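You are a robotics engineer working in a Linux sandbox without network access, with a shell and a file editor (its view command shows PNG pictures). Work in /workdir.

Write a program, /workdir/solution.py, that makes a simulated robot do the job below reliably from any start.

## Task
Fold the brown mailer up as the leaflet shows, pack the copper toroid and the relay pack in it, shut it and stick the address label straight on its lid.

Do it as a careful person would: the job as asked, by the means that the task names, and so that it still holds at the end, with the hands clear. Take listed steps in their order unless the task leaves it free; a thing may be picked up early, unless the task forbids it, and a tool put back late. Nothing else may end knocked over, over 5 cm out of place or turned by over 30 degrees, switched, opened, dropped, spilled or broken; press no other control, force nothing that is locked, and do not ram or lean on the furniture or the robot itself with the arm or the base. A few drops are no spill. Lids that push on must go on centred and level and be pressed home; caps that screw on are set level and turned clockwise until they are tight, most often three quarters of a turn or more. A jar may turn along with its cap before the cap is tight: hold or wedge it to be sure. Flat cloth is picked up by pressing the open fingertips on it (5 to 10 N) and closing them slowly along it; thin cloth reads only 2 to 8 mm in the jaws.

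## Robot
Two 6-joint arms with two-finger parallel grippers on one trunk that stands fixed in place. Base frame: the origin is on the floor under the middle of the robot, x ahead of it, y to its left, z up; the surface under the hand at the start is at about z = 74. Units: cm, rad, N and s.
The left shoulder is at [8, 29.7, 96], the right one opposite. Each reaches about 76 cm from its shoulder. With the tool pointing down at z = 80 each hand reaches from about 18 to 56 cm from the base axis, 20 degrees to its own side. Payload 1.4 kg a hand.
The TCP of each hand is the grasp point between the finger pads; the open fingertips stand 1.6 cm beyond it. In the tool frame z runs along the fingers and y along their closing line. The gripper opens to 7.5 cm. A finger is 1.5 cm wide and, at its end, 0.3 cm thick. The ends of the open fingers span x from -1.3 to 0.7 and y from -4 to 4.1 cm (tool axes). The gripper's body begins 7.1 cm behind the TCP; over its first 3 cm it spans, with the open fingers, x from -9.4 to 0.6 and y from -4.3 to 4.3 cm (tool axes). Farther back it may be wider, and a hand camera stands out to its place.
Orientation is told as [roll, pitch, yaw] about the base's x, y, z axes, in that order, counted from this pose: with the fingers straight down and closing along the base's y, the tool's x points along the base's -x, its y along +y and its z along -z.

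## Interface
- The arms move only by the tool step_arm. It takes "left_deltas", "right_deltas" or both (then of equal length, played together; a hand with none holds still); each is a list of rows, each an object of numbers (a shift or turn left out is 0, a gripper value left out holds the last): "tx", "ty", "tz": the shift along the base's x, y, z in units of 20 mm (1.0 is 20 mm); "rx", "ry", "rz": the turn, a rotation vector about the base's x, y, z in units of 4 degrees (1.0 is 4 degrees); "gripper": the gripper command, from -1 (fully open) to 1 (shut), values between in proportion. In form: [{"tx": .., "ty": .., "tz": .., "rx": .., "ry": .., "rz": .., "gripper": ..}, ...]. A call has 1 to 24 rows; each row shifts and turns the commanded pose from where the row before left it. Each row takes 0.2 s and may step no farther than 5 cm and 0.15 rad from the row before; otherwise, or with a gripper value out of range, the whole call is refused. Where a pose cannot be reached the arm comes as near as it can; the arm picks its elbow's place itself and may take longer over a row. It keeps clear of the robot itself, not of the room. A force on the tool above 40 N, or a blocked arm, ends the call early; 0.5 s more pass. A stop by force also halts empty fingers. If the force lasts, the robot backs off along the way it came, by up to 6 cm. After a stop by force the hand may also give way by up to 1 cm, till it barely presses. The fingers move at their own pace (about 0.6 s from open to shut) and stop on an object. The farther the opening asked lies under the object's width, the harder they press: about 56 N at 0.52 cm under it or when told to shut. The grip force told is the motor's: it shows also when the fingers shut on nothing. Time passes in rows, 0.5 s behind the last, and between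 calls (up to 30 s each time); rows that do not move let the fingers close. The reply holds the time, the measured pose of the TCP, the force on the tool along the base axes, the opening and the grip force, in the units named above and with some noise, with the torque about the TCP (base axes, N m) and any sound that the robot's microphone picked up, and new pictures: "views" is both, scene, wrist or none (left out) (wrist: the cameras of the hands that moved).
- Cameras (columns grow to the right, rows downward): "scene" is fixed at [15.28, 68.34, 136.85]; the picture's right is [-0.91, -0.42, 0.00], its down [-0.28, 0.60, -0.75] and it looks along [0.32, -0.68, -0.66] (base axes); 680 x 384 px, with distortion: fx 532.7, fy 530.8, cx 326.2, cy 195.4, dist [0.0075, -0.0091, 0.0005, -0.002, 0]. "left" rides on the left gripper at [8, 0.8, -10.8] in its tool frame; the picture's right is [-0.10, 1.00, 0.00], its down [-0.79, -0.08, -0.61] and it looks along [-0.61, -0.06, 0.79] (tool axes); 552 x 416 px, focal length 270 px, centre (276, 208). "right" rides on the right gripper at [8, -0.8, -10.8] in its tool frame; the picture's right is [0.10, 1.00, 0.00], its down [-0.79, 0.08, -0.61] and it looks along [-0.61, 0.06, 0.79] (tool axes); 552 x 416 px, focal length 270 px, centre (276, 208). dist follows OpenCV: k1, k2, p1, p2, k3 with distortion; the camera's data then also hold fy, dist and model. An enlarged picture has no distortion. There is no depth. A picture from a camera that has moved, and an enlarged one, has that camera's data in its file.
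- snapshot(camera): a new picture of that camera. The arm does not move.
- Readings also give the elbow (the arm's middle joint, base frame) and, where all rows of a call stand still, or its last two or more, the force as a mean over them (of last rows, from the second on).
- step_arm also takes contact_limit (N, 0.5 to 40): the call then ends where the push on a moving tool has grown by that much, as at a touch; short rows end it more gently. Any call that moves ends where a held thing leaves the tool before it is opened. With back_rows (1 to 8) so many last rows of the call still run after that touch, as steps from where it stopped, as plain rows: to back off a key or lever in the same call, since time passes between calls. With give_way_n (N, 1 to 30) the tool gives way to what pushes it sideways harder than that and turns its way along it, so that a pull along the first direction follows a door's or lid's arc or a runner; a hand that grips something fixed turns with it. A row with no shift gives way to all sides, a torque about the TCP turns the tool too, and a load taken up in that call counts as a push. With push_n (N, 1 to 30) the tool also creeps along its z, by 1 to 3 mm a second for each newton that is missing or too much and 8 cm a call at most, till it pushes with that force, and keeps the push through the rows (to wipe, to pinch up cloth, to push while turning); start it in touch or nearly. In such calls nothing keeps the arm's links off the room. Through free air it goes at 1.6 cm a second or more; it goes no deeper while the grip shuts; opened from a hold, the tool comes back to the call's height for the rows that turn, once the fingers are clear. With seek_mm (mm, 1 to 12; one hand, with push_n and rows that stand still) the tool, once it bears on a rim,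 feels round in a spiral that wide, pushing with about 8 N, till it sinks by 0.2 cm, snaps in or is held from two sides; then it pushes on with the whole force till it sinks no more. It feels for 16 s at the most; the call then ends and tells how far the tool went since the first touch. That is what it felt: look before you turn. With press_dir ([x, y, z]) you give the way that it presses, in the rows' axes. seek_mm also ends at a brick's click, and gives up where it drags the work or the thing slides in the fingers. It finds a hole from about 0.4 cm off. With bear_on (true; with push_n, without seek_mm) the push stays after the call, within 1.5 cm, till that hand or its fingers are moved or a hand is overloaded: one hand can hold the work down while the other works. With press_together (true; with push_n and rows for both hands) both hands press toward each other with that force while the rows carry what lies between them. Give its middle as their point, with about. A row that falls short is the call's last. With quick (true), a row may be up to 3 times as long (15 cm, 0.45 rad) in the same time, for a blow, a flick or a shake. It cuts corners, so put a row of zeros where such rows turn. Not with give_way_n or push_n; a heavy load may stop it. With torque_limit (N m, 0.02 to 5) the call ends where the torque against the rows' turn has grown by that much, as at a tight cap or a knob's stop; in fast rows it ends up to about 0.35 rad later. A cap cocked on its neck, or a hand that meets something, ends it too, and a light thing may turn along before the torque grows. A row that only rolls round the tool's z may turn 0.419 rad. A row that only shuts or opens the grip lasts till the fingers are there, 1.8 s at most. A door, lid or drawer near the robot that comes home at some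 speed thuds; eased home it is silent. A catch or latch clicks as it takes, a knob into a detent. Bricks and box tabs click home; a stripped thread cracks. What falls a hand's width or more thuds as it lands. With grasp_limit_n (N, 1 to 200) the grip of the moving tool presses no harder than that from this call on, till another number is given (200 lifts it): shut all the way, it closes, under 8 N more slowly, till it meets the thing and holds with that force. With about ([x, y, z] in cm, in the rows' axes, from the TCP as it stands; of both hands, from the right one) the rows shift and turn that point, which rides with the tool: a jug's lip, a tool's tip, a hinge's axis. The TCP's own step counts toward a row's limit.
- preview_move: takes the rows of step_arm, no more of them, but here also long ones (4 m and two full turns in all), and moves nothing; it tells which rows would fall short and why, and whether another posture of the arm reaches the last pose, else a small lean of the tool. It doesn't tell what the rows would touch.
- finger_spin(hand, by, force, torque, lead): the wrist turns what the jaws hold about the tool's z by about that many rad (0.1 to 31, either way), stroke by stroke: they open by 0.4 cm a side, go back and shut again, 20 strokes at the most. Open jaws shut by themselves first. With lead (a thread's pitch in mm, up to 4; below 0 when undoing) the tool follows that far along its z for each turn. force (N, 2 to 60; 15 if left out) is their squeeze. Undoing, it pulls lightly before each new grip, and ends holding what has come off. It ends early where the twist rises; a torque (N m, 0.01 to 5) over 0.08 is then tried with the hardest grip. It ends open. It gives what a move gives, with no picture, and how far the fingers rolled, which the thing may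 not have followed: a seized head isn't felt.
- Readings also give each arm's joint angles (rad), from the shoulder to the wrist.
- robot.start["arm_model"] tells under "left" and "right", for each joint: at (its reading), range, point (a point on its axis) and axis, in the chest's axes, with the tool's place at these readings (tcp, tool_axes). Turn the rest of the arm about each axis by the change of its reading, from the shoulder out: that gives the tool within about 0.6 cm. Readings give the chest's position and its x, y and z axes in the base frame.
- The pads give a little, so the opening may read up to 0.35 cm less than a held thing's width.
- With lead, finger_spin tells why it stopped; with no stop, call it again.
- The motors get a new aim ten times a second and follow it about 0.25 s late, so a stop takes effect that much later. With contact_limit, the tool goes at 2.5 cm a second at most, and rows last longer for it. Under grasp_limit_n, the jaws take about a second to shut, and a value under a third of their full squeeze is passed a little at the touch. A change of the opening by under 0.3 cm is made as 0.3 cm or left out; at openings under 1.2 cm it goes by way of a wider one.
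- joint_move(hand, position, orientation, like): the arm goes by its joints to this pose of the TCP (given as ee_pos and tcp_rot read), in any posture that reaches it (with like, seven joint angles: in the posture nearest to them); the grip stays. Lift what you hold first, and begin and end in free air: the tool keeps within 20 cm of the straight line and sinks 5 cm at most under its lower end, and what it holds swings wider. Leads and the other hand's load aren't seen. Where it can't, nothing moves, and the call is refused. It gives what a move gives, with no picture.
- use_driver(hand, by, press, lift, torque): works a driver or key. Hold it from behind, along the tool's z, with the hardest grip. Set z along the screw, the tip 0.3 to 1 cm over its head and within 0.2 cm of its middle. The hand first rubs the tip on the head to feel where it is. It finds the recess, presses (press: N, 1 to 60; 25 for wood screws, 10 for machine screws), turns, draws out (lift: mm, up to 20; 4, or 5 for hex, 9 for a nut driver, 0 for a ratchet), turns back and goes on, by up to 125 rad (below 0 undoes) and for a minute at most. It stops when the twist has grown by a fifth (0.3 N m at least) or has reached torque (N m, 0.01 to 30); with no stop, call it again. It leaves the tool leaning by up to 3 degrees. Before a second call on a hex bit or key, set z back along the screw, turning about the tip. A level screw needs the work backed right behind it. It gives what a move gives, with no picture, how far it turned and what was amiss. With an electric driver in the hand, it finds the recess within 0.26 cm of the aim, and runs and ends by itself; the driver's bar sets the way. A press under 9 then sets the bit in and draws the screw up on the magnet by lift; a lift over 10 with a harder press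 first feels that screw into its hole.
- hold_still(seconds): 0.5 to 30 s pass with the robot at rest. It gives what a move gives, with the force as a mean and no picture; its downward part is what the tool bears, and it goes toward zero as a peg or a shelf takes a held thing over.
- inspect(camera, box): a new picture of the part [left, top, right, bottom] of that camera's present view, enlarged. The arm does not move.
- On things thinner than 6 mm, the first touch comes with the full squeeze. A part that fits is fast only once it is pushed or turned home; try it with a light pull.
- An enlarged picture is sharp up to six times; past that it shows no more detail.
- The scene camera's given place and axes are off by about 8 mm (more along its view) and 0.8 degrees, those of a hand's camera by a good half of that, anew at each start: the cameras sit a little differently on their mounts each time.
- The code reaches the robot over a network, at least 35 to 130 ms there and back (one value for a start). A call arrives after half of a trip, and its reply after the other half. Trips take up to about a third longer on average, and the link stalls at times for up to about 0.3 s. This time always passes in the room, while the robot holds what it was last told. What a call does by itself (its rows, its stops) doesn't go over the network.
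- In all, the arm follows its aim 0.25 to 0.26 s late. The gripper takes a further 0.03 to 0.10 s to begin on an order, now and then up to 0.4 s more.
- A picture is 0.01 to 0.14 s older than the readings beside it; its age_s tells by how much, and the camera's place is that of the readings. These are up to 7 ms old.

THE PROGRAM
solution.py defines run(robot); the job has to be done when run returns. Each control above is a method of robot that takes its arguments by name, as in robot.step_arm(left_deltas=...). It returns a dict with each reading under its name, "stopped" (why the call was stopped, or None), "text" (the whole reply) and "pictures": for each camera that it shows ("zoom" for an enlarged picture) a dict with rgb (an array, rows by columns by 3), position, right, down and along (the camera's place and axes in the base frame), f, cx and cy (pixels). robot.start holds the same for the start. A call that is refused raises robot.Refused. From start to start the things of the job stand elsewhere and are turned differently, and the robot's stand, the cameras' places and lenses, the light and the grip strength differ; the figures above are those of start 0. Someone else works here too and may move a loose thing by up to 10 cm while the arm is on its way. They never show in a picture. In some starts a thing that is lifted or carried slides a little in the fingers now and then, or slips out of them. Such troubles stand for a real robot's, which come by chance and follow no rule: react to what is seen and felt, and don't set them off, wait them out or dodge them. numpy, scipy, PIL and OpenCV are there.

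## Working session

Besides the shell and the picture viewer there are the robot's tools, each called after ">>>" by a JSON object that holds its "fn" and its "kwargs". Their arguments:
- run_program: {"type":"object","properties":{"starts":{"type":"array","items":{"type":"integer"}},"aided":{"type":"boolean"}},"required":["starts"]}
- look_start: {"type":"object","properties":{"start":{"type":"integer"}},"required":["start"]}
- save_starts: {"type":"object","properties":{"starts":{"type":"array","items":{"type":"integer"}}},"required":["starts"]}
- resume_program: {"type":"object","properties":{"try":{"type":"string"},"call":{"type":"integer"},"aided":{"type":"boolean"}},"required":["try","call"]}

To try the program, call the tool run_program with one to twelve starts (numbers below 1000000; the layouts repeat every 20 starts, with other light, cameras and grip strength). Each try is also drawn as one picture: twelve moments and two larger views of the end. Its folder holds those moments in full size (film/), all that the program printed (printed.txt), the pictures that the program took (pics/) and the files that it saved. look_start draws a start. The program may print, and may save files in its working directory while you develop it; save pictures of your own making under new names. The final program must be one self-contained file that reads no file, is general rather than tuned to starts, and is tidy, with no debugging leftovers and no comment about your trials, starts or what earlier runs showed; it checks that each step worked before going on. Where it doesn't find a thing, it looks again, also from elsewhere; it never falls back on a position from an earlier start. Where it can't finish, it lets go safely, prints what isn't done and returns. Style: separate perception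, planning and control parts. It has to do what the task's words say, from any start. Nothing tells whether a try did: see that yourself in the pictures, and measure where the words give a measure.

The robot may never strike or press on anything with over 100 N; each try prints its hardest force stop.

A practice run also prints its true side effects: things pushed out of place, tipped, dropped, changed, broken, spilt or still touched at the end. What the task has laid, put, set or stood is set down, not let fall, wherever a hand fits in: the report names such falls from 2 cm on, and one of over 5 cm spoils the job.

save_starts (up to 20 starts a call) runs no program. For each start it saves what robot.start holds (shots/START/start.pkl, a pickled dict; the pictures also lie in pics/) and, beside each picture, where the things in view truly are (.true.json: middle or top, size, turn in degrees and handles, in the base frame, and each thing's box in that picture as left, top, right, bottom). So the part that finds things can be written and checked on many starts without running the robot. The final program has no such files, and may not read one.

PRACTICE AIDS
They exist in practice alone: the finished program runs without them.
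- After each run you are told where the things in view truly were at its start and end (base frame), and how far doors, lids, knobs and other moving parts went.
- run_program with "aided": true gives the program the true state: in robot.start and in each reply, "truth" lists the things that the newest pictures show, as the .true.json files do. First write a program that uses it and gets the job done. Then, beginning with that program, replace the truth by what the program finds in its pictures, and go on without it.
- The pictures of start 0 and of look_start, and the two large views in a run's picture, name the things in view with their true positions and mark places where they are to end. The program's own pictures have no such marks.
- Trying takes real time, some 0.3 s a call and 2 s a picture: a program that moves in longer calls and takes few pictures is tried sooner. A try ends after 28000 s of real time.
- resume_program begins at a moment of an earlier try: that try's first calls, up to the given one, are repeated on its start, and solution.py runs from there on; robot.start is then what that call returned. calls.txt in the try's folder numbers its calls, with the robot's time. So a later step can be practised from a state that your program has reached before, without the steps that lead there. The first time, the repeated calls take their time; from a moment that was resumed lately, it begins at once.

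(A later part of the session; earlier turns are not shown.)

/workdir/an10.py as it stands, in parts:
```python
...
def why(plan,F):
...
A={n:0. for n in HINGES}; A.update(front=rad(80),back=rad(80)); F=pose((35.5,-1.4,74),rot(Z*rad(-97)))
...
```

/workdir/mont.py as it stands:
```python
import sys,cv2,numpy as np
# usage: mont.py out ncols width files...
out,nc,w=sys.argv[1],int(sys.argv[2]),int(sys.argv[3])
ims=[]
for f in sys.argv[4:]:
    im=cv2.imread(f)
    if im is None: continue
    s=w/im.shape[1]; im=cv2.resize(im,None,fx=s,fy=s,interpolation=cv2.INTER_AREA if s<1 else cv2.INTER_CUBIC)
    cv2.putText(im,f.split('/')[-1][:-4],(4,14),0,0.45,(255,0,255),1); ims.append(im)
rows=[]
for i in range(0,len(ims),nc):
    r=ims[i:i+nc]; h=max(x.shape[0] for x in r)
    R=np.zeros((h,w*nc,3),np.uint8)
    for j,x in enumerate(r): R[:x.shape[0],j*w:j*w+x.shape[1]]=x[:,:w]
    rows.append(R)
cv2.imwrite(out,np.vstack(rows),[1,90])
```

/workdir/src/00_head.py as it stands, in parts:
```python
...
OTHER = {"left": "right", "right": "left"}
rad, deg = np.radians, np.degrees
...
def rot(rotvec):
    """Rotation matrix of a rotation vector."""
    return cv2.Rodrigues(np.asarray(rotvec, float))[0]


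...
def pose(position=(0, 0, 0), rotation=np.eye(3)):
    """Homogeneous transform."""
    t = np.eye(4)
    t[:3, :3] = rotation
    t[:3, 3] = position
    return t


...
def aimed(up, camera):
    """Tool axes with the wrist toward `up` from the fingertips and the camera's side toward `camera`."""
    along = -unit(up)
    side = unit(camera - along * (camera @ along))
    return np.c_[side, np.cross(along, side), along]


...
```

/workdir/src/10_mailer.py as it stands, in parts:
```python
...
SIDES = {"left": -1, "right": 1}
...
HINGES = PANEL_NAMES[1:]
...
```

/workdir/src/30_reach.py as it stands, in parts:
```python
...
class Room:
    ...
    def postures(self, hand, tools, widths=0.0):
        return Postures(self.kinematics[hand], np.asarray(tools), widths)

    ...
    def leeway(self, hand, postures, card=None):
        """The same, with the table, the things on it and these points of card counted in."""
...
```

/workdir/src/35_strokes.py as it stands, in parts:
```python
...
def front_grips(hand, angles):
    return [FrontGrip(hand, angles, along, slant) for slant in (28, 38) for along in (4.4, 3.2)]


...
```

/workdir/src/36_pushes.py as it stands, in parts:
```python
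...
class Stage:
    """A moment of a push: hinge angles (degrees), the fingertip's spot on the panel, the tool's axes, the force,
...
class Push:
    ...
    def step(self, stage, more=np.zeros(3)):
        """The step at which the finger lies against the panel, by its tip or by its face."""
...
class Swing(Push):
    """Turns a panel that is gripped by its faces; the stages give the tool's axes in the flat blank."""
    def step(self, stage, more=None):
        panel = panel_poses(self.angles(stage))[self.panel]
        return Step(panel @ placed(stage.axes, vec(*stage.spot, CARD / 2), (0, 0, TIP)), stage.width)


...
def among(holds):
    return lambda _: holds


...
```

```bash
cd /workdir && cat exp/dev.py exp/skills.py exp/e58.py an10.py an21.py last.sh
```

```text
import pickle,time,os
np.set_printoptions(precision=2,suppress=True,linewidth=200)
def down(p,yaw=0,pitch=0,roll=0):
    return pose(p,rot(Z*rad(yaw))@rot(Y*rad(pitch))@rot(X*rad(roll))@TOOL_DOWN)
class Spy:
    """counts calls, keeps the newest truth"""
    def __init__(s,robot,n=0): s.r=robot; s.n=n; s.start=robot.start; s.Refused=robot.Refused; s.truth={}; s.eat(robot.start)
    def eat(s,r):
        s.fresh={t['name'].replace('brown mailer ',''):t for t in (r.get('truth') or [])}; s.truth.update(s.fresh)
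    def __getattr__(s,name):
        def f(**k):
            s.n+=1; r=getattr(s.r,name)(**k); s.eat(r)
            if 'left_ee_pos' in r and name!='snapshot':
                open('log.txt','a').write('%d %.1f %s '%(s.n,r['time'],''.join(h[0]+str(len(k[h+'_deltas'])) for h in HANDS if h+'_deltas' in k) or name)+' | '.join('%s w%.2f f%s'%(r[h+'_ee_pos'],r[h+'_grip_width'],r[h+'_wrist_force']) for h in HANDS)+'\n')
            for l in r['text'].split('\n'):
                if name not in('inspect','snapshot') and l.strip() and not l.startswith(('time','left_','right_','chest','truth','picture','stops so far','left joints','right joints')): print('   [%d] %s'%(s.n,l[:260]))
            return r
        return f
def state_of(rig):
    return dict(n=rig.robot.n,mean=rig.belief.mean,cov=rig.belief.cov,start=rig.first,arms={h:{k:v for k,v in a.__dict__.items() if k not in('belief','kinematics')} for h,a in rig.arms.items()},extra=getattr(rig,'extra',{}))
def checkpoint(rig,name):
    pickle.dump(state_of(rig),open(name+'.pkl','wb')); print('CHECKPOINT',name,'call',rig.robot.n)
def make_rig(robot,path=None):
    if path is None:
        rig=Rig(Spy(robot)); rig.first={k:v for k,v in robot.start.items()}; return rig
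    st=pickle.load(open('/workdir/runs/'+path+'.pkl','rb')); spy=Spy(robot,st['n']); spy.start=st['start']
    rig=Rig(spy); rig.first=st['start']; rig.belief.mean=st['mean']; rig.belief.cov=st['cov']; rig.extra=st['extra']
    for h,a in rig.arms.items(): a.__dict__.update(st['arms'][h])
    return rig
def overlay(rig,p,name):
    im=cv2.cvtColor(p.rgb,cv2.COLOR_RGB2BGR).copy(); poses=OUTLINE.placed(rig.belief)[0]
    for t,(_,_,_,c) in zip(poses,PANELS.values()):
        cv2.polylines(im,[(p.project(apply(t,c))*16).astype('i4')],True,(0,255,0),1,cv2.LINE_AA,4)
    cv2.imwrite(name+'.png',im)
def true_box(rig):
    m=rig.robot.truth['brown mailer']; return pose(m['centre'][:2]+[74],rot(Z*rad(m['yaw'])))
SHOT=[0]
def shot(rig,tag='',at=(0,3,3),r=17,hands=()):
    if 'sc' not in rig.__dict__: rig.sc=rig.wrap_picture(rig.first['pictures']['scene'],'scene')
    c=apply(rig.belief.box,at); u=rig.sc.project(c); w=r*rig.sc.f/np.linalg.norm(c-rig.sc.pose[:3,3]); S=rig.sc.size
    p=rig.picture('scene',[max(0,u[0]-w*1.4),max(0,u[1]-w*.8),min(S[0],u[0]+w*1.4),min(S[1],u[1]+w*.8)])
    SHOT[0]+=1; cv2.imwrite('s%02d_%s.png'%(SHOT[0],tag),p.rgb[...,::-1]); fr=dict(rig.robot.fresh)
    for h in hands:
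        q=rig.picture(h); cv2.imwrite('s%02d_%s_%s.png'%(SHOT[0],tag,h),q.rgb[...,::-1]); fr.update(rig.robot.fresh)
    m=fr.get('brown mailer',{}); ab=lambda n:''.join(w[0] for w in n.split()) if n not in('lid',) else n
    print(SHOT[0],tag,m.get('centre'),m.get('yaw'),m.get('tilt'),' '.join('%s=%d'%(ab(n),t['now']) for n,t in sorted(fr.items()) if 'now' in t and abs(t['now'])>.6))
    return p
def terr(rig,h):
    a=rig.arms[h]; return np.r_[a.tool[:3,3]-a.goal[:3,3],deg(rotvec(a.tool[:3,:3]@a.goal[:3,:3].T))]
def calibrate_dev(rig):
    m=rig.robot.truth['brown mailer']; c=np.array(m['centre']); rig.belief.set_flat(c,rad(m['yaw']),.1)
    rig.go(left=down([32,40,96]),right=down([32,-40,96]))
    for h,s in SIDES.items():
        arm=rig.arms[h]; rig.go(**{h:down([36,-s*30,92])})
        p=rig.picture(h,[166,135,386,235]); mt=find_fingertips(p,arm.nominal_mount); print(h,'mount shift',(mt@inv(arm.nominal_mount))[:3,3]); arm.mount=mt
        for d,yaw,pitch,roll in [([5,-10,14],0,0,0),([3,-4,10],50,-25,0),([0,0,10],-20,-25,20),([0,-4,9],30,0,-25),([3,-9,8],80,-10,0),([3,0,8],0,-20,0)]:
            rig.go(**{h:down(c+[d[0],s*d[1],d[2]],s*yaw,pitch,s*roll)},rest=2); rig.belief.hand_moved(h)
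            e=terr(rig,h); p=rig.picture(h); t0=arm.tool; n=fit_mailer(rig.belief,[p]); print(h,n,'track',e,'innov',arm.tool[:3,3]-t0[:3,3],deg(gap(arm.tool,t0)[1]).round(2))
        overlay(rig,p,'cal_'+h); rig.go(**{h:down([32,-s*35,94])})
    p=rig.picture('scene'); print('scene',fit_mailer(rig.belief,[p],(10,6,4,3,3))); overlay(rig,p,'cal_scene'); print(rig.belief.mean[rig.belief.part['box']])

def tp(rig,p,yaw=0,pitch=0,roll=0,at=(0,0,TIP),M=None):
    """tool pose with its point `at` on box-frame point p; yaw 0 = camera toward the front wall; pitch<0: points toward -x_tool side; """
    M=rig.belief.box if M is None else M
    R=M[:3,:3]@rot(Z*rad(90))@down(0,yaw,pitch,roll)[:3,:3]
    return pose(apply(M,p)-R@np.array(at,float),R)
def tipin(rig,h,at=(0,0,TIP),M=None):
    return apply(inv(rig.belief.box if M is None else M)@rig.arms[h].tool,at)

def peek(rig,at=(0,0,2),r=12):
    """true angles only"""
    if 'sc' not in rig.__dict__: rig.sc=rig.wrap_picture(rig.first['pictures']['scene'],'scene')
    c=apply(rig.belief.box,at); u=rig.sc.project(c); w=r*rig.sc.f/np.linalg.norm(c-rig.sc.pose[:3,3]); S=rig.sc.size
    rig.robot.inspect(camera='scene',box=[int(v) for v in (max(0,u[0]-w*1.4),max(0,u[1]-w*.8),min(S[0],u[0]+w*1.4),min(S[1],u[1]+w*.8))])
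    return {n:t['now'] for n,t in rig.robot.fresh.items() if 'now' in t}
AL=lambda n:n.replace(' wall top',' top').replace(' lid wing',' wing').replace(' wall','').replace(' flap','')
AB=lambda n:''.join(w[0] for w in n.replace('wing','g').split()) if ' ' in n else n
class Dev(Bench):
    cheat=True
    def look(s,*hands,tag='look'):
        rig=s.rig; pics=[]; fr={}
        for h in hands:
            rig.belief.hand_moved(h); pics.append(rig.picture(h)); fr.update(rig.robot.fresh)
        SHOT[0]+=1
        pickle.dump(dict(pics=[{k:v for k,v in p.__dict__.items() if k not in('smooth','warmth')} for p in pics],mean=rig.belief.mean,cov=rig.belief.cov,truth=fr),open('k%02d_%s.pkl'%(SHOT[0],tag),'wb'))
        T={AL(n):t['now'] for n,t in fr.items() if 'now' in t}
        if s.cheat:
            m=fr.get('brown mailer'); i=rig.belief.part['box']; b=rig.belief.mean[i]
            if m and (np.linalg.norm(b[:2]-m['centre'][:2])>.6 or abs(wrap(b[5]-rad(m['yaw'])))>rad(3)):
                print('   CHEAT box',b[:2],deg(b[5]).round(1)); rig.belief.mean[i[[0,1,5]]]=[*m['centre'][:2],rad(m['yaw'])]
            for n,v in T.items():
                if n in HINGES and abs(v-deg(rig.belief.angles[n]))>1: rig.belief.expect(n,v,1)
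        n=fit_mailer(rig.belief,pics,(20,12,8,5,3,3))
        for p in pics: overlay(rig,p,'s%02d_%s_%s'%(SHOT[0],tag,p.source))
        m=fr.get('brown mailer',{}); b=rig.belief.mean[rig.belief.part['box']]; A=rig.belief.angles
        print(SHOT[0],tag,'n',n,'box %.2f %.2f %.1f'%(b[0],b[1],deg(b[5])),'true',m.get('centre'),m.get('yaw'),m.get('tilt'),' '.join('%s=%d/%d'%(AB(n),v,deg(A.get(n,9))) for n,v in sorted(T.items()) if abs(v)>.6 or abs(A.get(n,9))>.02),'t',rig.reply['time'])
        return n
    def truth(s,tag='',at=(0,3,3),r=17,hands=()):
        rig=s.rig; shot(rig,tag,at,r,hands); T={AL(n):t['now'] for n,t in rig.robot.fresh.items() if 'now' in t}
        for n,v in T.items():
            if n in HINGES and abs(v-deg(rig.belief.angles[n]))>1: rig.belief.expect(n,v,1)
        return T
    def note(s,tag,plan,frame):
        if not hasattr(plan,'edge'): return s.truth(tag)
        T={AL(n):v for n,v in peek(s.rig,plan.edge.hinge,7).items()}
        print('  ',tag,plan.edge.name,plan.hand,'true',T.get(plan.edge.name),'w',s.arms[plan.hand].opening,'roll',deg(getattr(plan,'roll',0)).round(),'up',-plan.axes[:,2], 'hold',None if getattr(plan,'hold',None) is None else apply(plan.hold.tool,[0,0,TIP]))
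def moved(b,x,y,yaw): b.drag(pose((x,y,74),rot(Z*rad(yaw))))
def raise_(b,name):
    for _ in range(5):
        if b.belief.angles[name]>rad(16): return
        b.pinch(b.choose(pinches(name),name))
def run(robot):
    rig=make_rig(robot,'095_start14/right_rolled'); b=Dev(rig); A=lambda:rig.belief.angles
    for side in ('left',):
        b.roll(side); b.look(*HANDS); b.truth(side); checkpoint(rig,side+'_rolled')
    for side in ('right','left'):
        b.swing(b.choose(wing_swings(side,A()),side+' wing'),25); b.look(*HANDS); b.truth(side); checkpoint(rig,side+'_wing')
from an7 import *
def why(plan,F):
    s=plan; frame=F
    stages = s.stages[:1] + [a.toward(b, share) for a, b in zip(s.stages, s.stages[1:]) for share in (0.5, 1)]
    stroke=[s.step(x) for x in stages]+[Step(s.drawn_back(x),x.width) for x in (s.stages[0],s.returns[-1])]
    P=room.postures(s.hand,[frame@x.target for x in stroke],[x.width for x in stroke])
    print(s.hand,'margin',deg(P.margin).min().round(),'lee %.1f'%room.leeway(s.hand,P).min(),'cmd %.1f'%room.body_leeway(s.hand,room.commanded(s.hand,[x.within(F) for x in stroke])).min(),end=' ')
    g=[]
    for st_,x in zip(stages,stroke):
        p=room.postures(s.hand,F@x.target,x.width); best=(9,)
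        for n in PANEL_NAMES:
            c=apply(F,mailer_points(s.angles(st_),[n])); c=c[c[:,2]>74.6]
            if len(c):
                d=cKDTree(c).query(p.centres)[0]-p.radii
                if n in s.touched: d[:FINGER_BALLS]=9
                best=min(best,(round(d.min(),1),n,int(d.argmin())))
        g.append(best)
    k=np.argmin([b[0] for b in g]); print([float(b[0]) for b in g],g[k][1:],'fits',plan.fits(room,F,None))
A={n:0. for n in HINGES}; A.update(front=rad(80),back=rad(80)); F=pose((35.5,-1.4,74),rot(Z*rad(-97)))
if __name__=='__main__':
    print(FINGER_BALLS,len(HAND_BALLS))
    for p in ear_pushes('right back ear',A): why(p,F)
def whyhold(s,frame):
    stages = s.stages[:1] + [a.toward(b, share) for a, b in zip(s.stages, s.stages[1:]) for share in (0.5, 1)]
    stroke=[s.step(x) for x in stages]+[Step(s.drawn_back(x),x.width) for x in (s.stages[0],s.returns[-1])]
    states=[s.angles(x) for x in stages]; hand=OTHER[s.hand]
    worker = room.commanded(s.hand, [step.within(frame) for step in stroke])
    for h in s.holds(frame)[:6]:
        p=room.postures(hand, frame @ np.array([h.tool, h.approach]), h.width); best=(9,)
        for n in PANEL_NAMES:
            if n in h.touched: continue
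            c=apply(frame,np.vstack([mailer_points(a,[n]) for a in states])); c=c[c[:,2]>74.6]
            if len(c):
                d=(cKDTree(c).query(p.centres)[0]-p.radii).min(0); best=min(best,(round(float(d.min()),1),n,int(d.argmin())))
        print('     hold q',deg(p.q[0]).round(),'lee',room.leeway(hand,p).round(1),best,'arm %.1f'%clearance(p.centres[:,None],worker.centres,worker.radii).min())
from an10 import *
for n in HINGES: A[n]=rad(89.5)
A.update(lid=0,tuck=0)
for x,y,yaw in ((38.4,-2.7,-96),(37,0,-90)):
    F=pose((x,y,74),rot(Z*rad(yaw))); B=dict(A); print(x,y,yaw)
    for h in HANDS:
        for p in list(lid_swings(h,B))[:3]: why(p,F)
    print('crease')
    for h in HANDS:
        for p in tuck_creases(h,B):
            why(p,F)
            if p.hold: print('      ',apply(p.hold.tool,[0,0,TIP]),-p.hold.tool[:3,2])
    print('lead'); B.update(lid=rad(48),tuck=rad(48))
    for p in tuck_leads(B):
        why(p,F)
        if p.hold: print('      ',apply(p.hold.tool,[0,0,TIP]),-p.hold.tool[:3,2])
        else: whyhold(p,F)
d=$(ls -d runs/* | tail -1); echo $d; cut -c1-${1:-260} $d/printed.txt
```

```bash
cd /workdir && cat src/20_belief.py an7.py an22.py; ls runs/096_start14 | head -80
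```

```text
# ---------------------------------------------------------------- perception: cameras and estimation


class Picture:
    """An undistorted picture with its pinhole model and the pose that the robot reads for it."""

    def __init__(self, data, source):
        self.source = source
        self.f, self.centre = data["f"], vec(data["cx"] - 0.5, data["cy"] - 0.5)
        self.rgb = np.ascontiguousarray(data["rgb"])
        if np.any(data.get("dist", 0)):
            matrix = lambda fy: np.array([[self.f, 0, self.centre[0]], [0, fy, self.centre[1]], [0, 0, 1]])
            self.rgb = cv2.undistort(self.rgb, matrix(data["fy"]), np.array(data["dist"]), None, matrix(self.f))
        axes = np.array([data["right"], data["down"], data["along"]]).T
        self.read = pose(data["position"], Rotation.from_matrix(axes).as_matrix())
        self.pose = self.read
        self.size = vec(*self.rgb.shape[1::-1])
        self.smooth = cv2.GaussianBlur(self.rgb.astype(np.float32), (0, 0), 0.7) + 4
        self.warmth = 1 - self.smooth[..., 2] / self.smooth[..., 0]

    def project(self, points):
        local = apply(inv(self.pose), points)
        return local[..., :2] / np.maximum(local[..., 2:], 1e-3) * self.f + self.centre

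    def rays(self, pixels):
        flat = (np.asarray(pixels, float) - self.centre) / self.f
        return np.concatenate([flat, np.ones_like(flat[..., :1])], -1) @ self.pose[:3, :3].T

    def on_level(self, pixels, height):
        """Where the rays of these pixels meet a level plane."""
        rays = self.rays(pixels)
        return self.pose[:3, 3] + rays * (height - self.pose[2, 3]) / rays[..., 2:]

    def gradients(self, points, normals):
        """How the pixel of each point moves along its normal as the point moves in the room."""
        local = apply(inv(self.pose), points)
        along = -np.sum(normals * local[:, :2], 1) / local[:, 2]
        return (np.c_[normals, along] * self.f / local[:, 2:]) @ self.pose[:3, :3].T


def sample(image, pixels, border=0.0):
    pixels = pixels.astype(np.float32)
    return cv2.remap(image, pixels[..., 0], pixels[..., 1], cv2.INTER_LINEAR, borderValue=[border] * 3)


def twisted(t, twist):
    """A pose shifted, and turned about its own origin, along the base's axes."""
    return pose(t[:3, 3] + twist[:3], rot(twist[3:]) @ t[:3, :3])


def gravity_torques(tool, points, axes):
    """Rough torque (N m) that the links' weight puts on each joint."""
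    centres = [points[0], (points[1] + points[2]) / 2, (points[2] + points[3]) / 2, points[4], points[5],
               apply(tool, [-4.4, 0, -10])]
    weights = vec(0, 1.4, 1.0, 0.45, 0.4, 0.7) * 0.0981
    return vec(*[np.cross(weights[j:] @ (np.array(centres[j:]) - points[j]), -Z) @ axes[j] for j in range(6)])


def error_basis(kinematics, q, drive):
    """Twists of the true tool against the read one, a column for each unknown of unit variance:
    joint offsets, the tool's seat, sag, play (drive: each joint's last direction) and the arm's footing."""
    tool, points, axes = kinematics.chain(q)
    joints = np.vstack([np.cross(axes, tool[:3, 3] - points).T, axes.T]) * rad(1)
    seat = np.kron(np.diag([0.4, rad(1.5)]), tool[:3, :3])
    sag = joints * gravity_torques(tool, points, axes) * vec(0, 0.1, 0.1, 1, 1, 0)
    shift = np.eye(6, 3) * 0.3
    lean = np.vstack([np.cross(np.eye(3), tool[:3, 3] - points[0]).T, np.eye(3)]) * rad(0.6)
    return np.hstack([joints * 1.5, seat, sag[:, 1:5], joints * drive * 0.15, shift, lean])


class Belief:
    """Gaussian estimate of both arms' errors, the scene camera's error and the mailer's state."""

    SIZES = {"left": 28, "right": 28, "left jitter": 6, "right jitter": 6, "scene": 6, "box": 6,
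             "hinges": len(HINGES)}
    JITTER = np.r_[[0.06] * 3, [rad(0.17)] * 3]

    def __init__(self):
        ends = np.cumsum(list(self.SIZES.values()))
        self.part = {name: np.arange(end - size, end) for (name, size), end in zip(self.SIZES.items(), ends)}
        self.mean = np.zeros(ends[-1])
        self.cov = np.eye(ends[-1])
        self.reset("scene", 0, np.r_[[0.9] * 3, [rad(0.8)] * 3])
        for hand in HANDS:
            self.hand_moved(hand)

    def reset(self, part, mean, sigma):
        index = self.part[part] if isinstance(part, str) else np.atleast_1d(part)
        self.mean[index] = mean
        self.cov[index, :] = self.cov[:, index] = 0
        self.cov[index, index] = np.square(sigma)

    def loosen(self, part, sigma):
        index = self.part[part] if isinstance(part, str) else np.atleast_1d(part)
        self.cov[index, index] += np.square(sigma)

    def hand_moved(self, hand):
        self.reset(hand + " jitter", 0, self.JITTER)

    def hinge(self, name):
        return self.part["hinges"][HINGES.index(name)]

    def set_flat(self, position, yaw, sigma):
        self.reset("box", np.r_[position[:2], TABLE_Z, 0, 0, yaw], [sigma, sigma, 0.02, 1e-3, 1e-3, sigma / 15])
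        self.reset("hinges", 0, 2e-3)

    def expect(self, name, angle, sigma):
        self.reset(self.hinge(name), rad(angle), rad(sigma))

    @property
    def box(self):
        state = self.mean[self.part["box"]]
        return pose(state[:3], rot(np.r_[state[3:5], 0]) @ rot(Z * state[5]))

    @property
    def angles(self):
        return dict(zip(HINGES, self.mean[self.part["hinges"]]))

    def arm_error(self, hand, basis):
        return basis @ self.mean[self.part[hand]] + self.mean[self.part[hand + " jitter"]]

    def place_camera(self, picture):
        """Sets the picture's true pose; returns its twist's Jacobian and the point that it turns about."""
        jacobian = np.zeros((6, len(self.mean)))
        if picture.source == "scene":
            picture.pose = twisted(picture.read, self.mean[self.part["scene"]])
            jacobian[:, self.part["scene"]] = np.eye(6)
            return jacobian, picture.pose[:3, 3]
        tool = twisted(picture.tool, self.arm_error(picture.source, picture.basis))
        picture.pose = tool @ picture.mount
        jacobian[:, self.part[picture.source]] = picture.basis
        jacobian[:, self.part[picture.source + " jitter"]] = np.eye(6)
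        return jacobian, tool[:3, 3]

    def copy(self):
        other = Belief()
        other.mean, other.cov = self.mean.copy(), self.cov.copy()
        return other


class Outline:
    """Points along the edges of the mailer's panels."""

    def __init__(self, spacing=0.4):
        points, outward, panel = [], [], []
        for index, (_, _, _, corners) in enumerate(PANELS.values()):
            for a, b in zip(corners, np.roll(corners, -1, 0)):
                count = max(1, int(np.linalg.norm(b - a) / spacing))
                points += [a + (b - a) * (i + 0.5) / count for i in range(count)]
                outward += [np.cross(unit(b - a), Z)] * count
                panel += [index] * count
        self.points, self.outward, self.panel = np.array(points), np.array(outward), np.array(panel)
        self.carries = np.zeros((len(PANELS), len(HINGES)))
        for index, name in enumerate(PANEL_NAMES):
            while name != "base":
                self.carries[index, HINGES.index(name)] = 1
                name = PANELS[name][0]

    @staticmethod
    def first_hit(poses, eye, targets):
        """Share of the way from the eye to each target at which a panel is met first (inf for none)."""
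        nearest = np.full(len(targets), np.inf)
        for t, (_, _, _, corners) in zip(poses, PANELS.values()):
            back = inv(t)
            start, way = apply(back, eye), (targets - eye) @ back[:3, :3].T
            share = (CARD / 2 - start[2]) / np.where(np.abs(way[:, 2]) < 1e-9, 1e-9, way[:, 2])
            hit = (share > 0) & inside_polygon(corners, start + share[:, None] * way)
            nearest = np.where(hit, np.minimum(nearest, share), nearest)
        return nearest

    def placed(self, belief):
        box = belief.box
        local = panel_poses(belief.angles)
        poses = np.array([box @ local[name] for name in PANEL_NAMES])
        own = poses[self.panel]
        points = np.einsum("nij,nj->ni", own[:, :3, :3], self.points) + own[:, :3, 3]
        return poses, points, np.einsum("nij,nj->ni", own[:, :3, :3], self.outward), own[:, :3, 2]

    def jacobian(self, belief, poses, chosen, points, gradients):
        """Rows for residuals with these gradients, over the mailer's part of the state."""
        rows = np.zeros((len(points), len(belief.mean)))
        rows[:, belief.part["box"]] = np.c_[gradients, np.cross(points - poses[0, :3, 3], gradients)]
        for j, name in enumerate(HINGES):
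            _, pivot, axis, _ = PANELS[name]
            t = poses[j + 1]
            lever = np.cross(points - apply(t, pivot), gradients) @ (t[:3, :3] @ axis)
            rows[:, belief.hinge(name)] = lever * self.carries[self.panel[chosen], j]
        return rows


OUTLINE = Outline()


def silhouette_matches(picture, poses, points, outward, faces, reach):
    """Pairs the mailer's silhouette with steps from card to a paler ground in the picture."""
    eye = picture.pose[:3, 3]
    pixels = picture.project(points)
    tangents = picture.project(points + 0.05 * np.cross(faces, outward)) - pixels
    normals = tangents[:, ::-1] * [1, -1] / (np.linalg.norm(tangents, axis=1, keepdims=True) + 1e-9)
    normals *= np.sign(np.sum(normals * (picture.project(points + 0.05 * outward) - pixels), 1))[:, None]
    chosen = np.flatnonzero(np.all((pixels > 3) & (pixels < picture.size - 4), 1))
    scale = picture.f / np.linalg.norm(points - eye, axis=1)
    for beyond in (0.1, 0.5):
        probes = eye + picture.rays(pixels[chosen] + normals[chosen] * beyond * scale[chosen, None])
        chosen = chosen[np.isinf(Outline.first_hit(poses, eye, probes))]
    if len(chosen) < 3:
        return chosen[:0], np.zeros((0, 2)), np.zeros((0, 2))
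    pixels, normals = pixels[chosen], normals[chosen]
    steps = np.arange(-reach - 2, reach + 2.1, 0.5)
    lines = pixels[:, None] + normals[:, None] * steps[None, :, None]
    warmth = sample(picture.warmth, lines, np.nan)
    dark = sample(cv2.dilate((picture.smooth.max(2) < 75).astype(np.float32), np.ones((5, 5))), lines, 1.0) > 0
    drop = np.nan_to_num(warmth[:, :-4] - warmth[:, 4:]) * ~(dark[:, :-4] | dark[:, 4:]) * (warmth[:, 4:] < 0.3)
    steps, rows = steps[2:-2], np.arange(len(chosen))
    best = np.clip(np.argmax(drop * np.exp(-0.5 * (steps / reach) ** 2), 1), 2, len(steps) - 3)
    near = np.maximum(np.stack([drop[rows, best + k] for k in range(-2, 3)], 1), 0)
    offsets = steps[best] + 0.5 * (near @ np.arange(-2, 3)) / (near.sum(1) + 1e-9)
    good = (drop[rows, best] > 0.07) & ~dark[:, dark.shape[1] // 2]
    return chosen[good], normals[good], (pixels + normals * offsets[:, None])[good]


def fit_mailer(belief, pictures, reaches=(30, 20, 12, 8, 5, 3, 3)):
    """Updates the belief from these pictures; returns the number of edge points that agree."""
    prior, precision = belief.mean.copy(), np.linalg.inv(belief.cov)
    for reach in reaches:
        poses, points, outward, faces = OUTLINE.placed(belief)
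        rows, misses = [], []
        for picture in pictures:
            camera, pivot = belief.place_camera(picture)
            chosen, normals, targets = silhouette_matches(picture, poses, points, outward, faces, reach)
            gradients = picture.gradients(points[chosen], normals)
            rows.append(OUTLINE.jacobian(belief, poses, chosen, points[chosen], gradients)
                        - np.c_[gradients, np.cross(points[chosen] - pivot, gradients)] @ camera)
            misses.append(np.sum((targets - picture.project(points[chosen])) * normals, 1))
        rows, misses = np.vstack(rows), np.concatenate(misses)
        step, sigma = np.zeros_like(prior), max(reach / 4, 0.8)
        for width in (reach / 2, reach / 4, reach / 5, reach / 5):
            weights = 1 / (1 + ((misses - rows @ step) / width) ** 2) / sigma ** 2
            information = precision + rows.T @ (rows * weights[:, None])
            step = np.linalg.solve(information, rows.T @ (weights * misses) + precision @ (prior - belief.mean))
        belief.mean = belief.mean + step
    belief.cov = np.linalg.inv(information)
    for picture in pictures:
        belief.place_camera(picture)
    return int(np.sum(np.abs(misses - rows @ step) < 1))


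def find_fingertips(picture, mount):
    """The camera's mount, shifted so that the open fingertips lie where the picture shows them."""
    corners = np.array([[0.55, s * 3.87, TIP - 0.02] for s in (-1, 1)])
    picture.pose = mount
    bright = picture.smooth.max(2)
    found = []
    for pixel in picture.project(corners):
        radius = 0.085 * picture.f
        left, top = np.maximum(pixel - radius, 0).astype(int)
        patch = bright[top:int(pixel[1] + radius), left:int(pixel[0] + radius)]
        level = (np.percentile(patch, 3) + np.percentile(patch, 60)) / 2
        _, labels = cv2.connectedComponents((patch < level).astype(np.uint8))
        counts = np.bincount(labels[-1])[1:]
        if not counts.any():
            return None
        rows, columns = np.nonzero(labels == 1 + np.argmax(counts))
        end = rows < rows.min() + 0.005 * picture.f
        found.append(vec(left + columns[end].mean(), top + rows.min() - 0.5))

    def misses(shift):
        picture.pose = pose(shift) @ mount
        return np.r_[(picture.project(corners) - found).ravel(), shift]

    fit = least_squares(misses, np.zeros(3))
    return pose(fit.x) @ mount if np.linalg.norm(fit.x) < 1.5 and np.abs(fit.fun[:4]).max() < 0.015 * picture.f else None
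import pickle,glob,time,sys
for f in sorted(glob.glob('src/*.py')): exec(open(f).read())
np.set_printoptions(precision=1,suppress=True,linewidth=200)
st=pickle.load(open('shots/14/start.pkl','rb')); room=Room({h:Kinematics(st,h) for h in HANDS},Belief())
def test(opts,up,yaws=(-130,-110,-90),xs=range(26,42,3),ys=range(-16,17,4)):
    pts=mailer_points({n:rad(90) for n in up}); pts=pts[pts[:,2]>.5]
    for x in xs:
        row=''
        for yaw in yaws:
          for y in ys:
            F=pose((x,y,74),rot(Z*rad(yaw))); ch='.'
            for k,c in enumerate(opts):
                if c.fits(room,F,apply(F,pts)): ch=str(k); break
            row+='%3s'%ch
          row+='  |'
        print(x,row)
if __name__=='__main__':
  up=[]
  for n in ('tuck','right wing','left wing','front'):
    print(n,'pinch'); test(pinches(n),up); print(n,'fold'); test(folds(n),up); up.append(n)
from an10 import *
import itertools
name=sys.argv[1]; hand,wall=name.split()[:2]; s=SIDES[hand]
A.update(front=rad(84),back=rad(84))
frames=[pose((x,y,74),rot(Z*rad(yaw))) for x,y,yaw in ((35,0,-90),(39,0,-90),(37,2,-96),(37,-2,-84))]
opts=list(itertools.product(range(20,66,5),range(-15,51,5),range(0,141,10)))
AX=[leaning(s*a,b,s*heading(rad(-s*t))) for a,b,t in opts]
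P=Push(hand,name,A,[],[],None)
tab={}
for ear in (0,22,45,67,90,112,135,156):
    v=(1 if wall=='back' else -1)*(4.55+np.interp(ear,[0,156],[2.3,1.8]))
    steps=[P.step(Stage({name:ear,wall:92},(11.5*s,v),ax,1.8)) for ax in AX]
    T=np.array([x.target for x in steps]); tipc=np.array([TIP-x.at[2] for x in steps])
    sc=np.full(len(opts),9.)
    ang={**A,name:rad(ear),wall:rad(92)}
    others=mailer_points(ang,[n for n in PANEL_NAMES if n!=name]); others=others[others[:,2]>.6]
    for F in frames:
        p=room.postures(hand,F@T); sc=np.minimum(sc,room.leeway(hand,p,apply(F,others)))
    sc[tipc>.3]-=.8
    tab[ear]=sc; k=np.argsort(-sc)[:4]; print(ear,[(opts[i],round(sc[i],1)) for i in k])
R=Rotation.from_matrix(np.array(AX)).as_quat(); D=deg(2*np.arccos(np.clip(np.abs(R@R.T),0,1)))
for floor in (1.6,1.3,1.0,.7):
    cost=None; back=[]
    for ear,sc in tab.items():
        c=np.where(sc>=floor,-2*np.minimum(sc,2),1e4)
        if cost is not None:
            M=cost[:,None]+D**2/100; j=M.argmin(0); back.append(j); c=c+M.min(0)
        cost=c
    i=cost.argmin(); path=[i]
    for j in back[::-1]: path.append(j[path[-1]])
    print(floor,round(cost.min()),[(opts[i],float(round(tab[e][i],1))) for e,i in zip(tab,path[::-1])])
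calls.txt
film
film.png
k01_look.pkl
k02_look.pkl
k04_look.pkl
k06_look.pkl
k07_look.pkl
k10_look.pkl
k12_look.pkl
k13_look.pkl
k16_look.pkl
left_rolled.pkl
left_wing.pkl
log.txt
pics
printed.txt
right_wing.pkl
s01_look_right.png
s02_look_left.png
s03_under.png
s04_look_left.png
s04_look_right.png
s05_left.png
s06_look_left.png
s07_look_right.png
s08_gripped.png
s09_pushed.png
s10_look_left.png
s10_look_right.png
s11_right.png
s12_look_right.png
s13_look_left.png
s14_gripped.png
s15_pushed.png
s16_look_left.png
s16_look_right.png
s17_left.png
solution.py
```

```bash
cd /workdir && python3 mont.py v/a.jpg 2 700 runs/096_start14/s17_left.png runs/096_start14/s16_look_left.png runs/096_start14/s16_look_right.png start0/pics/000_scene.png; ls v | head -30
```

```text
a.jpg
a.png
b.jpg
m0.jpg
m1.jpg
rect.png
```

View /workdir/v/a.jpg

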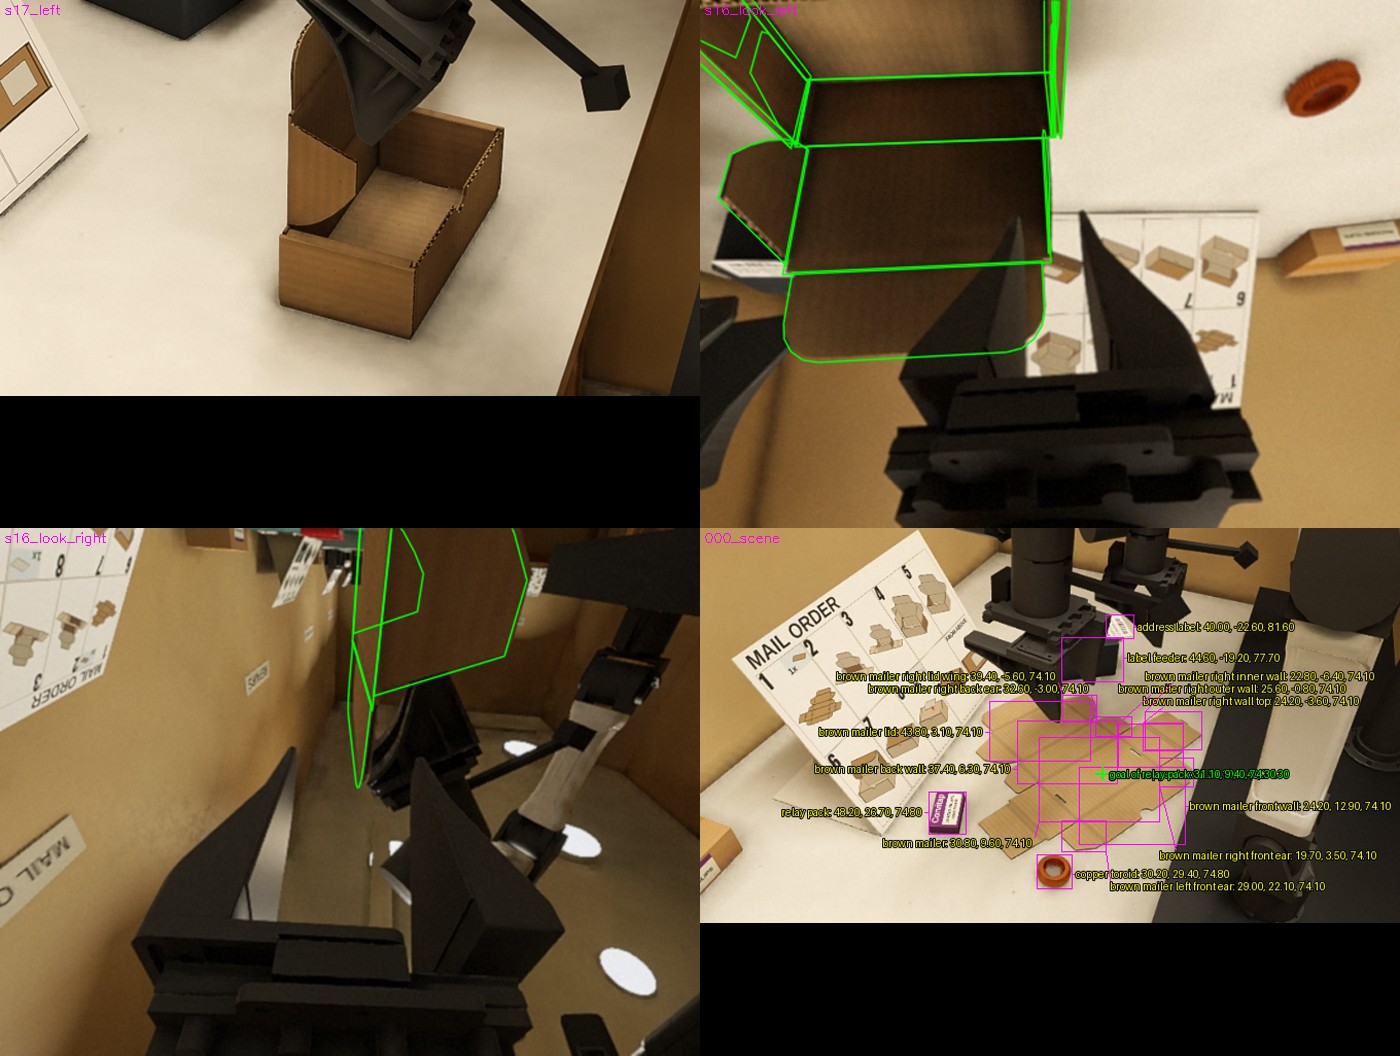

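```bash
cd /workdir
cat > an21.py <<'E'
from an10 import *
for n in HINGES: A[n]=rad(89.5)
A.update(lid=0,tuck=0)
for x,y,yaw in ((38.4,-2.7,-96),(37,0,-90),(40,0,-84)):
    F=pose((x,y,74),rot(Z*rad(yaw))); print(x,y,yaw)
    for h,s in SIDES.items():
      for slant in (55,65,75,85,95):
        axes=aimed(Y*math.cos(rad(slant))+s*X*math.sin(rad(slant)),Y-s*X)
        st_=lambda t,l=0,w=0: Stage({'tuck':t,'lid':l},(6.0*s,21.7),axes,0,0,w)
        p=Swing(h,'tuck',A,[st_(0,0,5),st_(0),st_(50,5),st_(104,8)],[st_(62,3),st_(62,3,2.2)],among(front_grips(OTHER[h],A)),touched=['lid',h+' wing'],reach_in=3.6)
        P=room.postures(h,[F@p.step(q).target for q in p.stages[1:]]); print(slant,deg(P.q[0]).round(),deg(P.q[-1]).round(),end=' ')
        why(p,F)
E
python3 an21.py
```

```text
38.4 -2.7 -96
55 [ 14.  36.  97.  37.  36. 104.] [  17.   64.  135. -126.   45.   84.] left margin -38.0 lee -7.5 cmd -7.5 [7.4, 7.4, 7.4, 7.4, 7.4, 6.7, 4.9] ('left outer', 63) fits False
65 [ 13.  38. 101.  27.  26. 106.] [  14.   61.  130. -117.   33.   84.] left margin -29.0 lee -5.9 cmd -5.9 [7.5, 7.5, 7.5, 7.5, 7.5, 6.7, 5.6] ('left outer', 41) fits False
75 [ 12.  41. 105.  12.  16. 113.] [  13.   58.  125. -108.   22.   83.] left margin -20.0 lee -3.9 cmd -3.9 [7.6, 7.6, 7.6, 7.5, 7.4, 6.9, 6.0] ('left outer', 37) fits False
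85 [ 13.  46. 115. -33.   8. 143.] [ 13.  56. 119. -94.  12.  78.] left margin -25.0 lee -5.0 cmd -5.0 [5.6, 5.6, 5.6, 5.7, 6.8, 7.1, 6.3] ('left outer', 47) fits False
95 [  14.   70.  106. -119.    9. -146.] [ 13.  47. 110. -32.   3.  34.] left margin -99.0 lee -19.7 cmd -19.7 [3.6, 3.6, 3.6, 4.0, 5.8, 6.7, 6.6] ('left outer', 47) fits False
55 [  6.  24. 117.  24.  37. 110.] [  11.   66.  147. -139.   51.   82.] right margin -51.0 lee -10.2 cmd -10.2 [7.4, 7.4, 7.4, 7.4, 7.4, 6.7, 4.9] ('right outer', 60) fits False
65 [  4.  27. 121.  11.  27. 113.] [   7.   61.  144. -129.   37.   82.] right margin -41.0 lee -8.3 cmd -8.3 [7.5, 7.5, 7.5, 7.5, 7.5, 6.7, 5.6] ('right outer', 17) fits False
75 [  4.  32. 126. -10.  18. 123.] [   5.   56.  139. -118.   26.   81.] right margin -30.0 lee -6.1 cmd -6.1 [7.6, 7.6, 7.6, 7.5, 7.4, 6.9, 6.0] ('right outer', 13) fits False
85 [  4.  42. 132. -58.  11. 154.] [   4.   52.  135. -103.   15.   75.] right margin -36.0 lee -7.2 cmd -7.2 [5.6, 5.6, 5.6, 5.7, 6.8, 7.1, 6.4] ('right outer', 23) fits False
95 [   5.   65.  124. -123.   12. -156.] [  5.  44. 129. -66.   6.  52.] right margin -75.0 lee -15.1 cmd -15.1 [3.6, 3.6, 3.6, 4.0, 5.8, 6.7, 6.6] ('right outer', 23) fits False
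37 0 -90
55 [ 10.  27. 112.  28.  36. 108.] [  14.   65.  144. -136.   49.   83.] left margin -48.0 lee -9.5 cmd -9.5 [7.4, 7.4, 7.4, 7.4, 7.4, 6.7, 4.9] ('left outer', 63) fits False
65 [  9.  30. 116.  16.  26. 110.] [  11.   61.  140. -126.   36.   83.] left margin -38.0 lee -7.7 cmd -7.7 [7.5, 7.5, 7.5, 7.5, 7.5, 6.7, 5.6] ('left outer', 41) fits False
75 [  8.  34. 121.  -3.  17. 120.] [  10.   56.  136. -116.   24.   81.] left margin -28.0 lee -5.5 cmd -5.5 [7.6, 7.6, 7.6, 7.5, 7.4, 6.9, 6.0] ('left outer', 37) fits False
85 [  9.  43. 128. -51.  10. 151.] [   9.   52.  131. -101.   14.   76.] left margin -33.0 lee -6.5 cmd -6.5 [5.6, 5.6, 5.6, 5.7, 6.8, 7.1, 6.3] ('left outer', 47) fits False
95 [  10.   66.  120. -123.   11. -153.] [  9.  44. 125. -58.   5.  48.] left margin -91.0 lee -18.1 cmd -18.1 [3.6, 3.6, 3.6, 4.0, 5.8, 6.7, 6.6] ('left outer', 47) fits False
55 [ 10.  27. 112.  28.  36. 108.] [  14.   65.  144. -136.   49.   83.] right margin -48.0 lee -9.5 cmd -9.5 [7.4, 7.4, 7.4, 7.4, 7.4, 6.7, 4.9] ('right outer', 60) fits False
65 [  9.  30. 116.  16.  26. 110.] [  11.   61.  140. -126.   36.   83.] right margin -38.0 lee -7.7 cmd -7.7 [7.5, 7.5, 7.5, 7.5, 7.5, 6.7, 5.6] ('right outer', 17) fits False
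75 [  8.  34. 121.  -3.  17. 120.] [  10.   56.  136. -116.   24.   81.] right margin -28.0 lee -5.5 cmd -5.5 [7.6, 7.6, 7.6, 7.5, 7.4, 6.9, 6.0] ('right outer', 13) fits False
85 [  9.  43. 128. -51.  10. 151.] [   9.   52.  131. -101.   14.   76.] right margin -33.0 lee -6.5 cmd -6.5 [5.6, 5.6, 5.6, 5.7, 6.8, 7.1, 6.4] ('right outer', 23) fits False
95 [  10.   66.  120. -123.   11. -153.] [  9.  44. 125. -58.   5.  48.] right margin -91.0 lee -18.1 cmd -18.1 [3.6, 3.6, 3.6, 4.0, 5.8, 6.7, 6.6] ('right outer', 23) fits False
40 0 -84
55 [ 10.  26. 113.  20.  38. 116.] [  16.   64.  143. -132.   56.   81.] left margin -44.0 lee -8.8 cmd -8.8 [7.4, 7.4, 7.4, 7.4, 7.4, 6.7, 4.9] ('left outer', 63) fits False
65 [  8.  29. 118.   5.  28. 121.] [  12.   60.  140. -123.   42.   80.] left margin -35.0 lee -7.0 cmd -7.0 [7.5, 7.5, 7.5, 7.5, 7.5, 6.7, 5.6] ('left outer', 41) fits False
75 [  8.  34. 124. -20.  20. 134.] [  10.   56.  135. -112.   30.   79.] left margin -24.0 lee -4.8 cmd -4.8 [7.6, 7.6, 7.6, 7.5, 7.4, 6.9, 6.0] ('left outer', 37) fits False
85 [  8.  45. 128. -64.  15. 161.] [  9.  52. 130. -98.  19.  74.] left margin -43.0 lee -8.7 cmd -8.7 [5.6, 5.6, 5.6, 5.7, 6.8, 7.1, 6.3] ('left outer', 47) fits False
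95 [   9.   63.  121. -113.   16. -162.] [  9.  47. 124. -70.  10.  58.] left margin -54.0 lee -10.8 cmd -10.8 [3.6, 3.6, 3.6, 4.0, 5.8, 6.7, 6.6] ('left outer', 47) fits False
55 [10. 39. 91. 45. 35. 97.] [  11.   64.  132. -126.   40.   87.] right margin -38.0 lee -7.5 cmd -7.5 [7.4, 7.4, 7.4, 7.4, 7.4, 6.7, 4.9] ('right outer', 60) fits False
65 [ 9. 42. 94. 39. 25. 96.] [   9.   61.  127. -118.   28.   88.] right margin -30.0 lee -6.0 cmd -6.0 [7.5, 7.5, 7.5, 7.5, 7.5, 6.7, 5.6] ('right outer', 17) fits False
75 [ 8. 46. 96. 31. 15. 98.] [   8.   60.  121. -110.   17.   87.] right margin -22.0 lee -4.3 cmd -4.3 [7.6, 7.6, 7.6, 7.5, 7.4, 6.9, 6.0] ('right outer', 13) fits False
85 [  8.  48. 104.   3.   6. 116.] [  8.  58. 115. -97.   7.  83.] right margin -9.0 lee -1.9 cmd -1.9 [5.6, 5.6, 5.6, 5.7, 6.8, 7.1, 6.4] ('right outer', 23) fits False
95 [   9.   76.   95. -136.    6. -125.] [  9.  64.  69.  83.   2. -58.] right margin -113.0 lee -22.6 cmd -22.6 [3.6, 3.6, 3.6, 4.0, 5.8, 6.7, 6.6] ('right outer', 23) fits False
```

```bash
cd /workdir && cat > an21.py <<'E'
from an10 import *
for n in HINGES: A[n]=rad(89.5)
A.update(lid=0,tuck=0)
h='right'; s=1
for x,y in ((38,0),(42,0),(38,-6),(38,6),(42,6),(42,-6)):
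  for yaw in (-80,-90,-100,-110,-120,-135):
    F=pose((x,y,74),rot(Z*rad(yaw))); out=[]
    for flip in (1,-1):
      for slant in range(50,131,5):
        axes=aimed(Y*math.cos(rad(slant))+s*X*math.sin(rad(slant)),-flip*(Y*math.sin(rad(slant))-s*X*math.cos(rad(slant))))
        st_=lambda t,l=0,w=0: Stage({'tuck':t,'lid':l},(6.0*s,21.2),axes,0,0,w)
        p=Swing(h,'tuck',A,[],[],None)
        T=[F@p.step(st_(t,t/15)).target for t in np.linspace(0,106,12)]
        P=room.postures(h,T); m=room.leeway(h,P).min()
        if m>0.4: out.append('%s%d:%.1f'%('+' if flip>0 else '-',slant,m))
    print(x,y,yaw,' '.join(out))
E
python3 an21.py
```

```text
38 0 -80 
38 0 -90 
38 0 -100 
38 0 -110 
38 0 -120 
38 0 -135 
42 0 -80 
42 0 -90 
42 0 -100 
42 0 -110 
42 0 -120 
42 0 -135 
38 -6 -80 
38 -6 -90 
38 -6 -100 
38 -6 -110 
38 -6 -120 
38 -6 -135 
38 6 -80 
38 6 -90 
38 6 -100 
38 6 -110 
38 6 -120 
38 6 -135 
42 6 -80 
42 6 -90 
42 6 -100 
42 6 -110 
42 6 -120 
42 6 -135 
42 -6 -80 
42 -6 -90 
42 -6 -100 
42 -6 -110 
42 -6 -120 
42 -6 -135 
```

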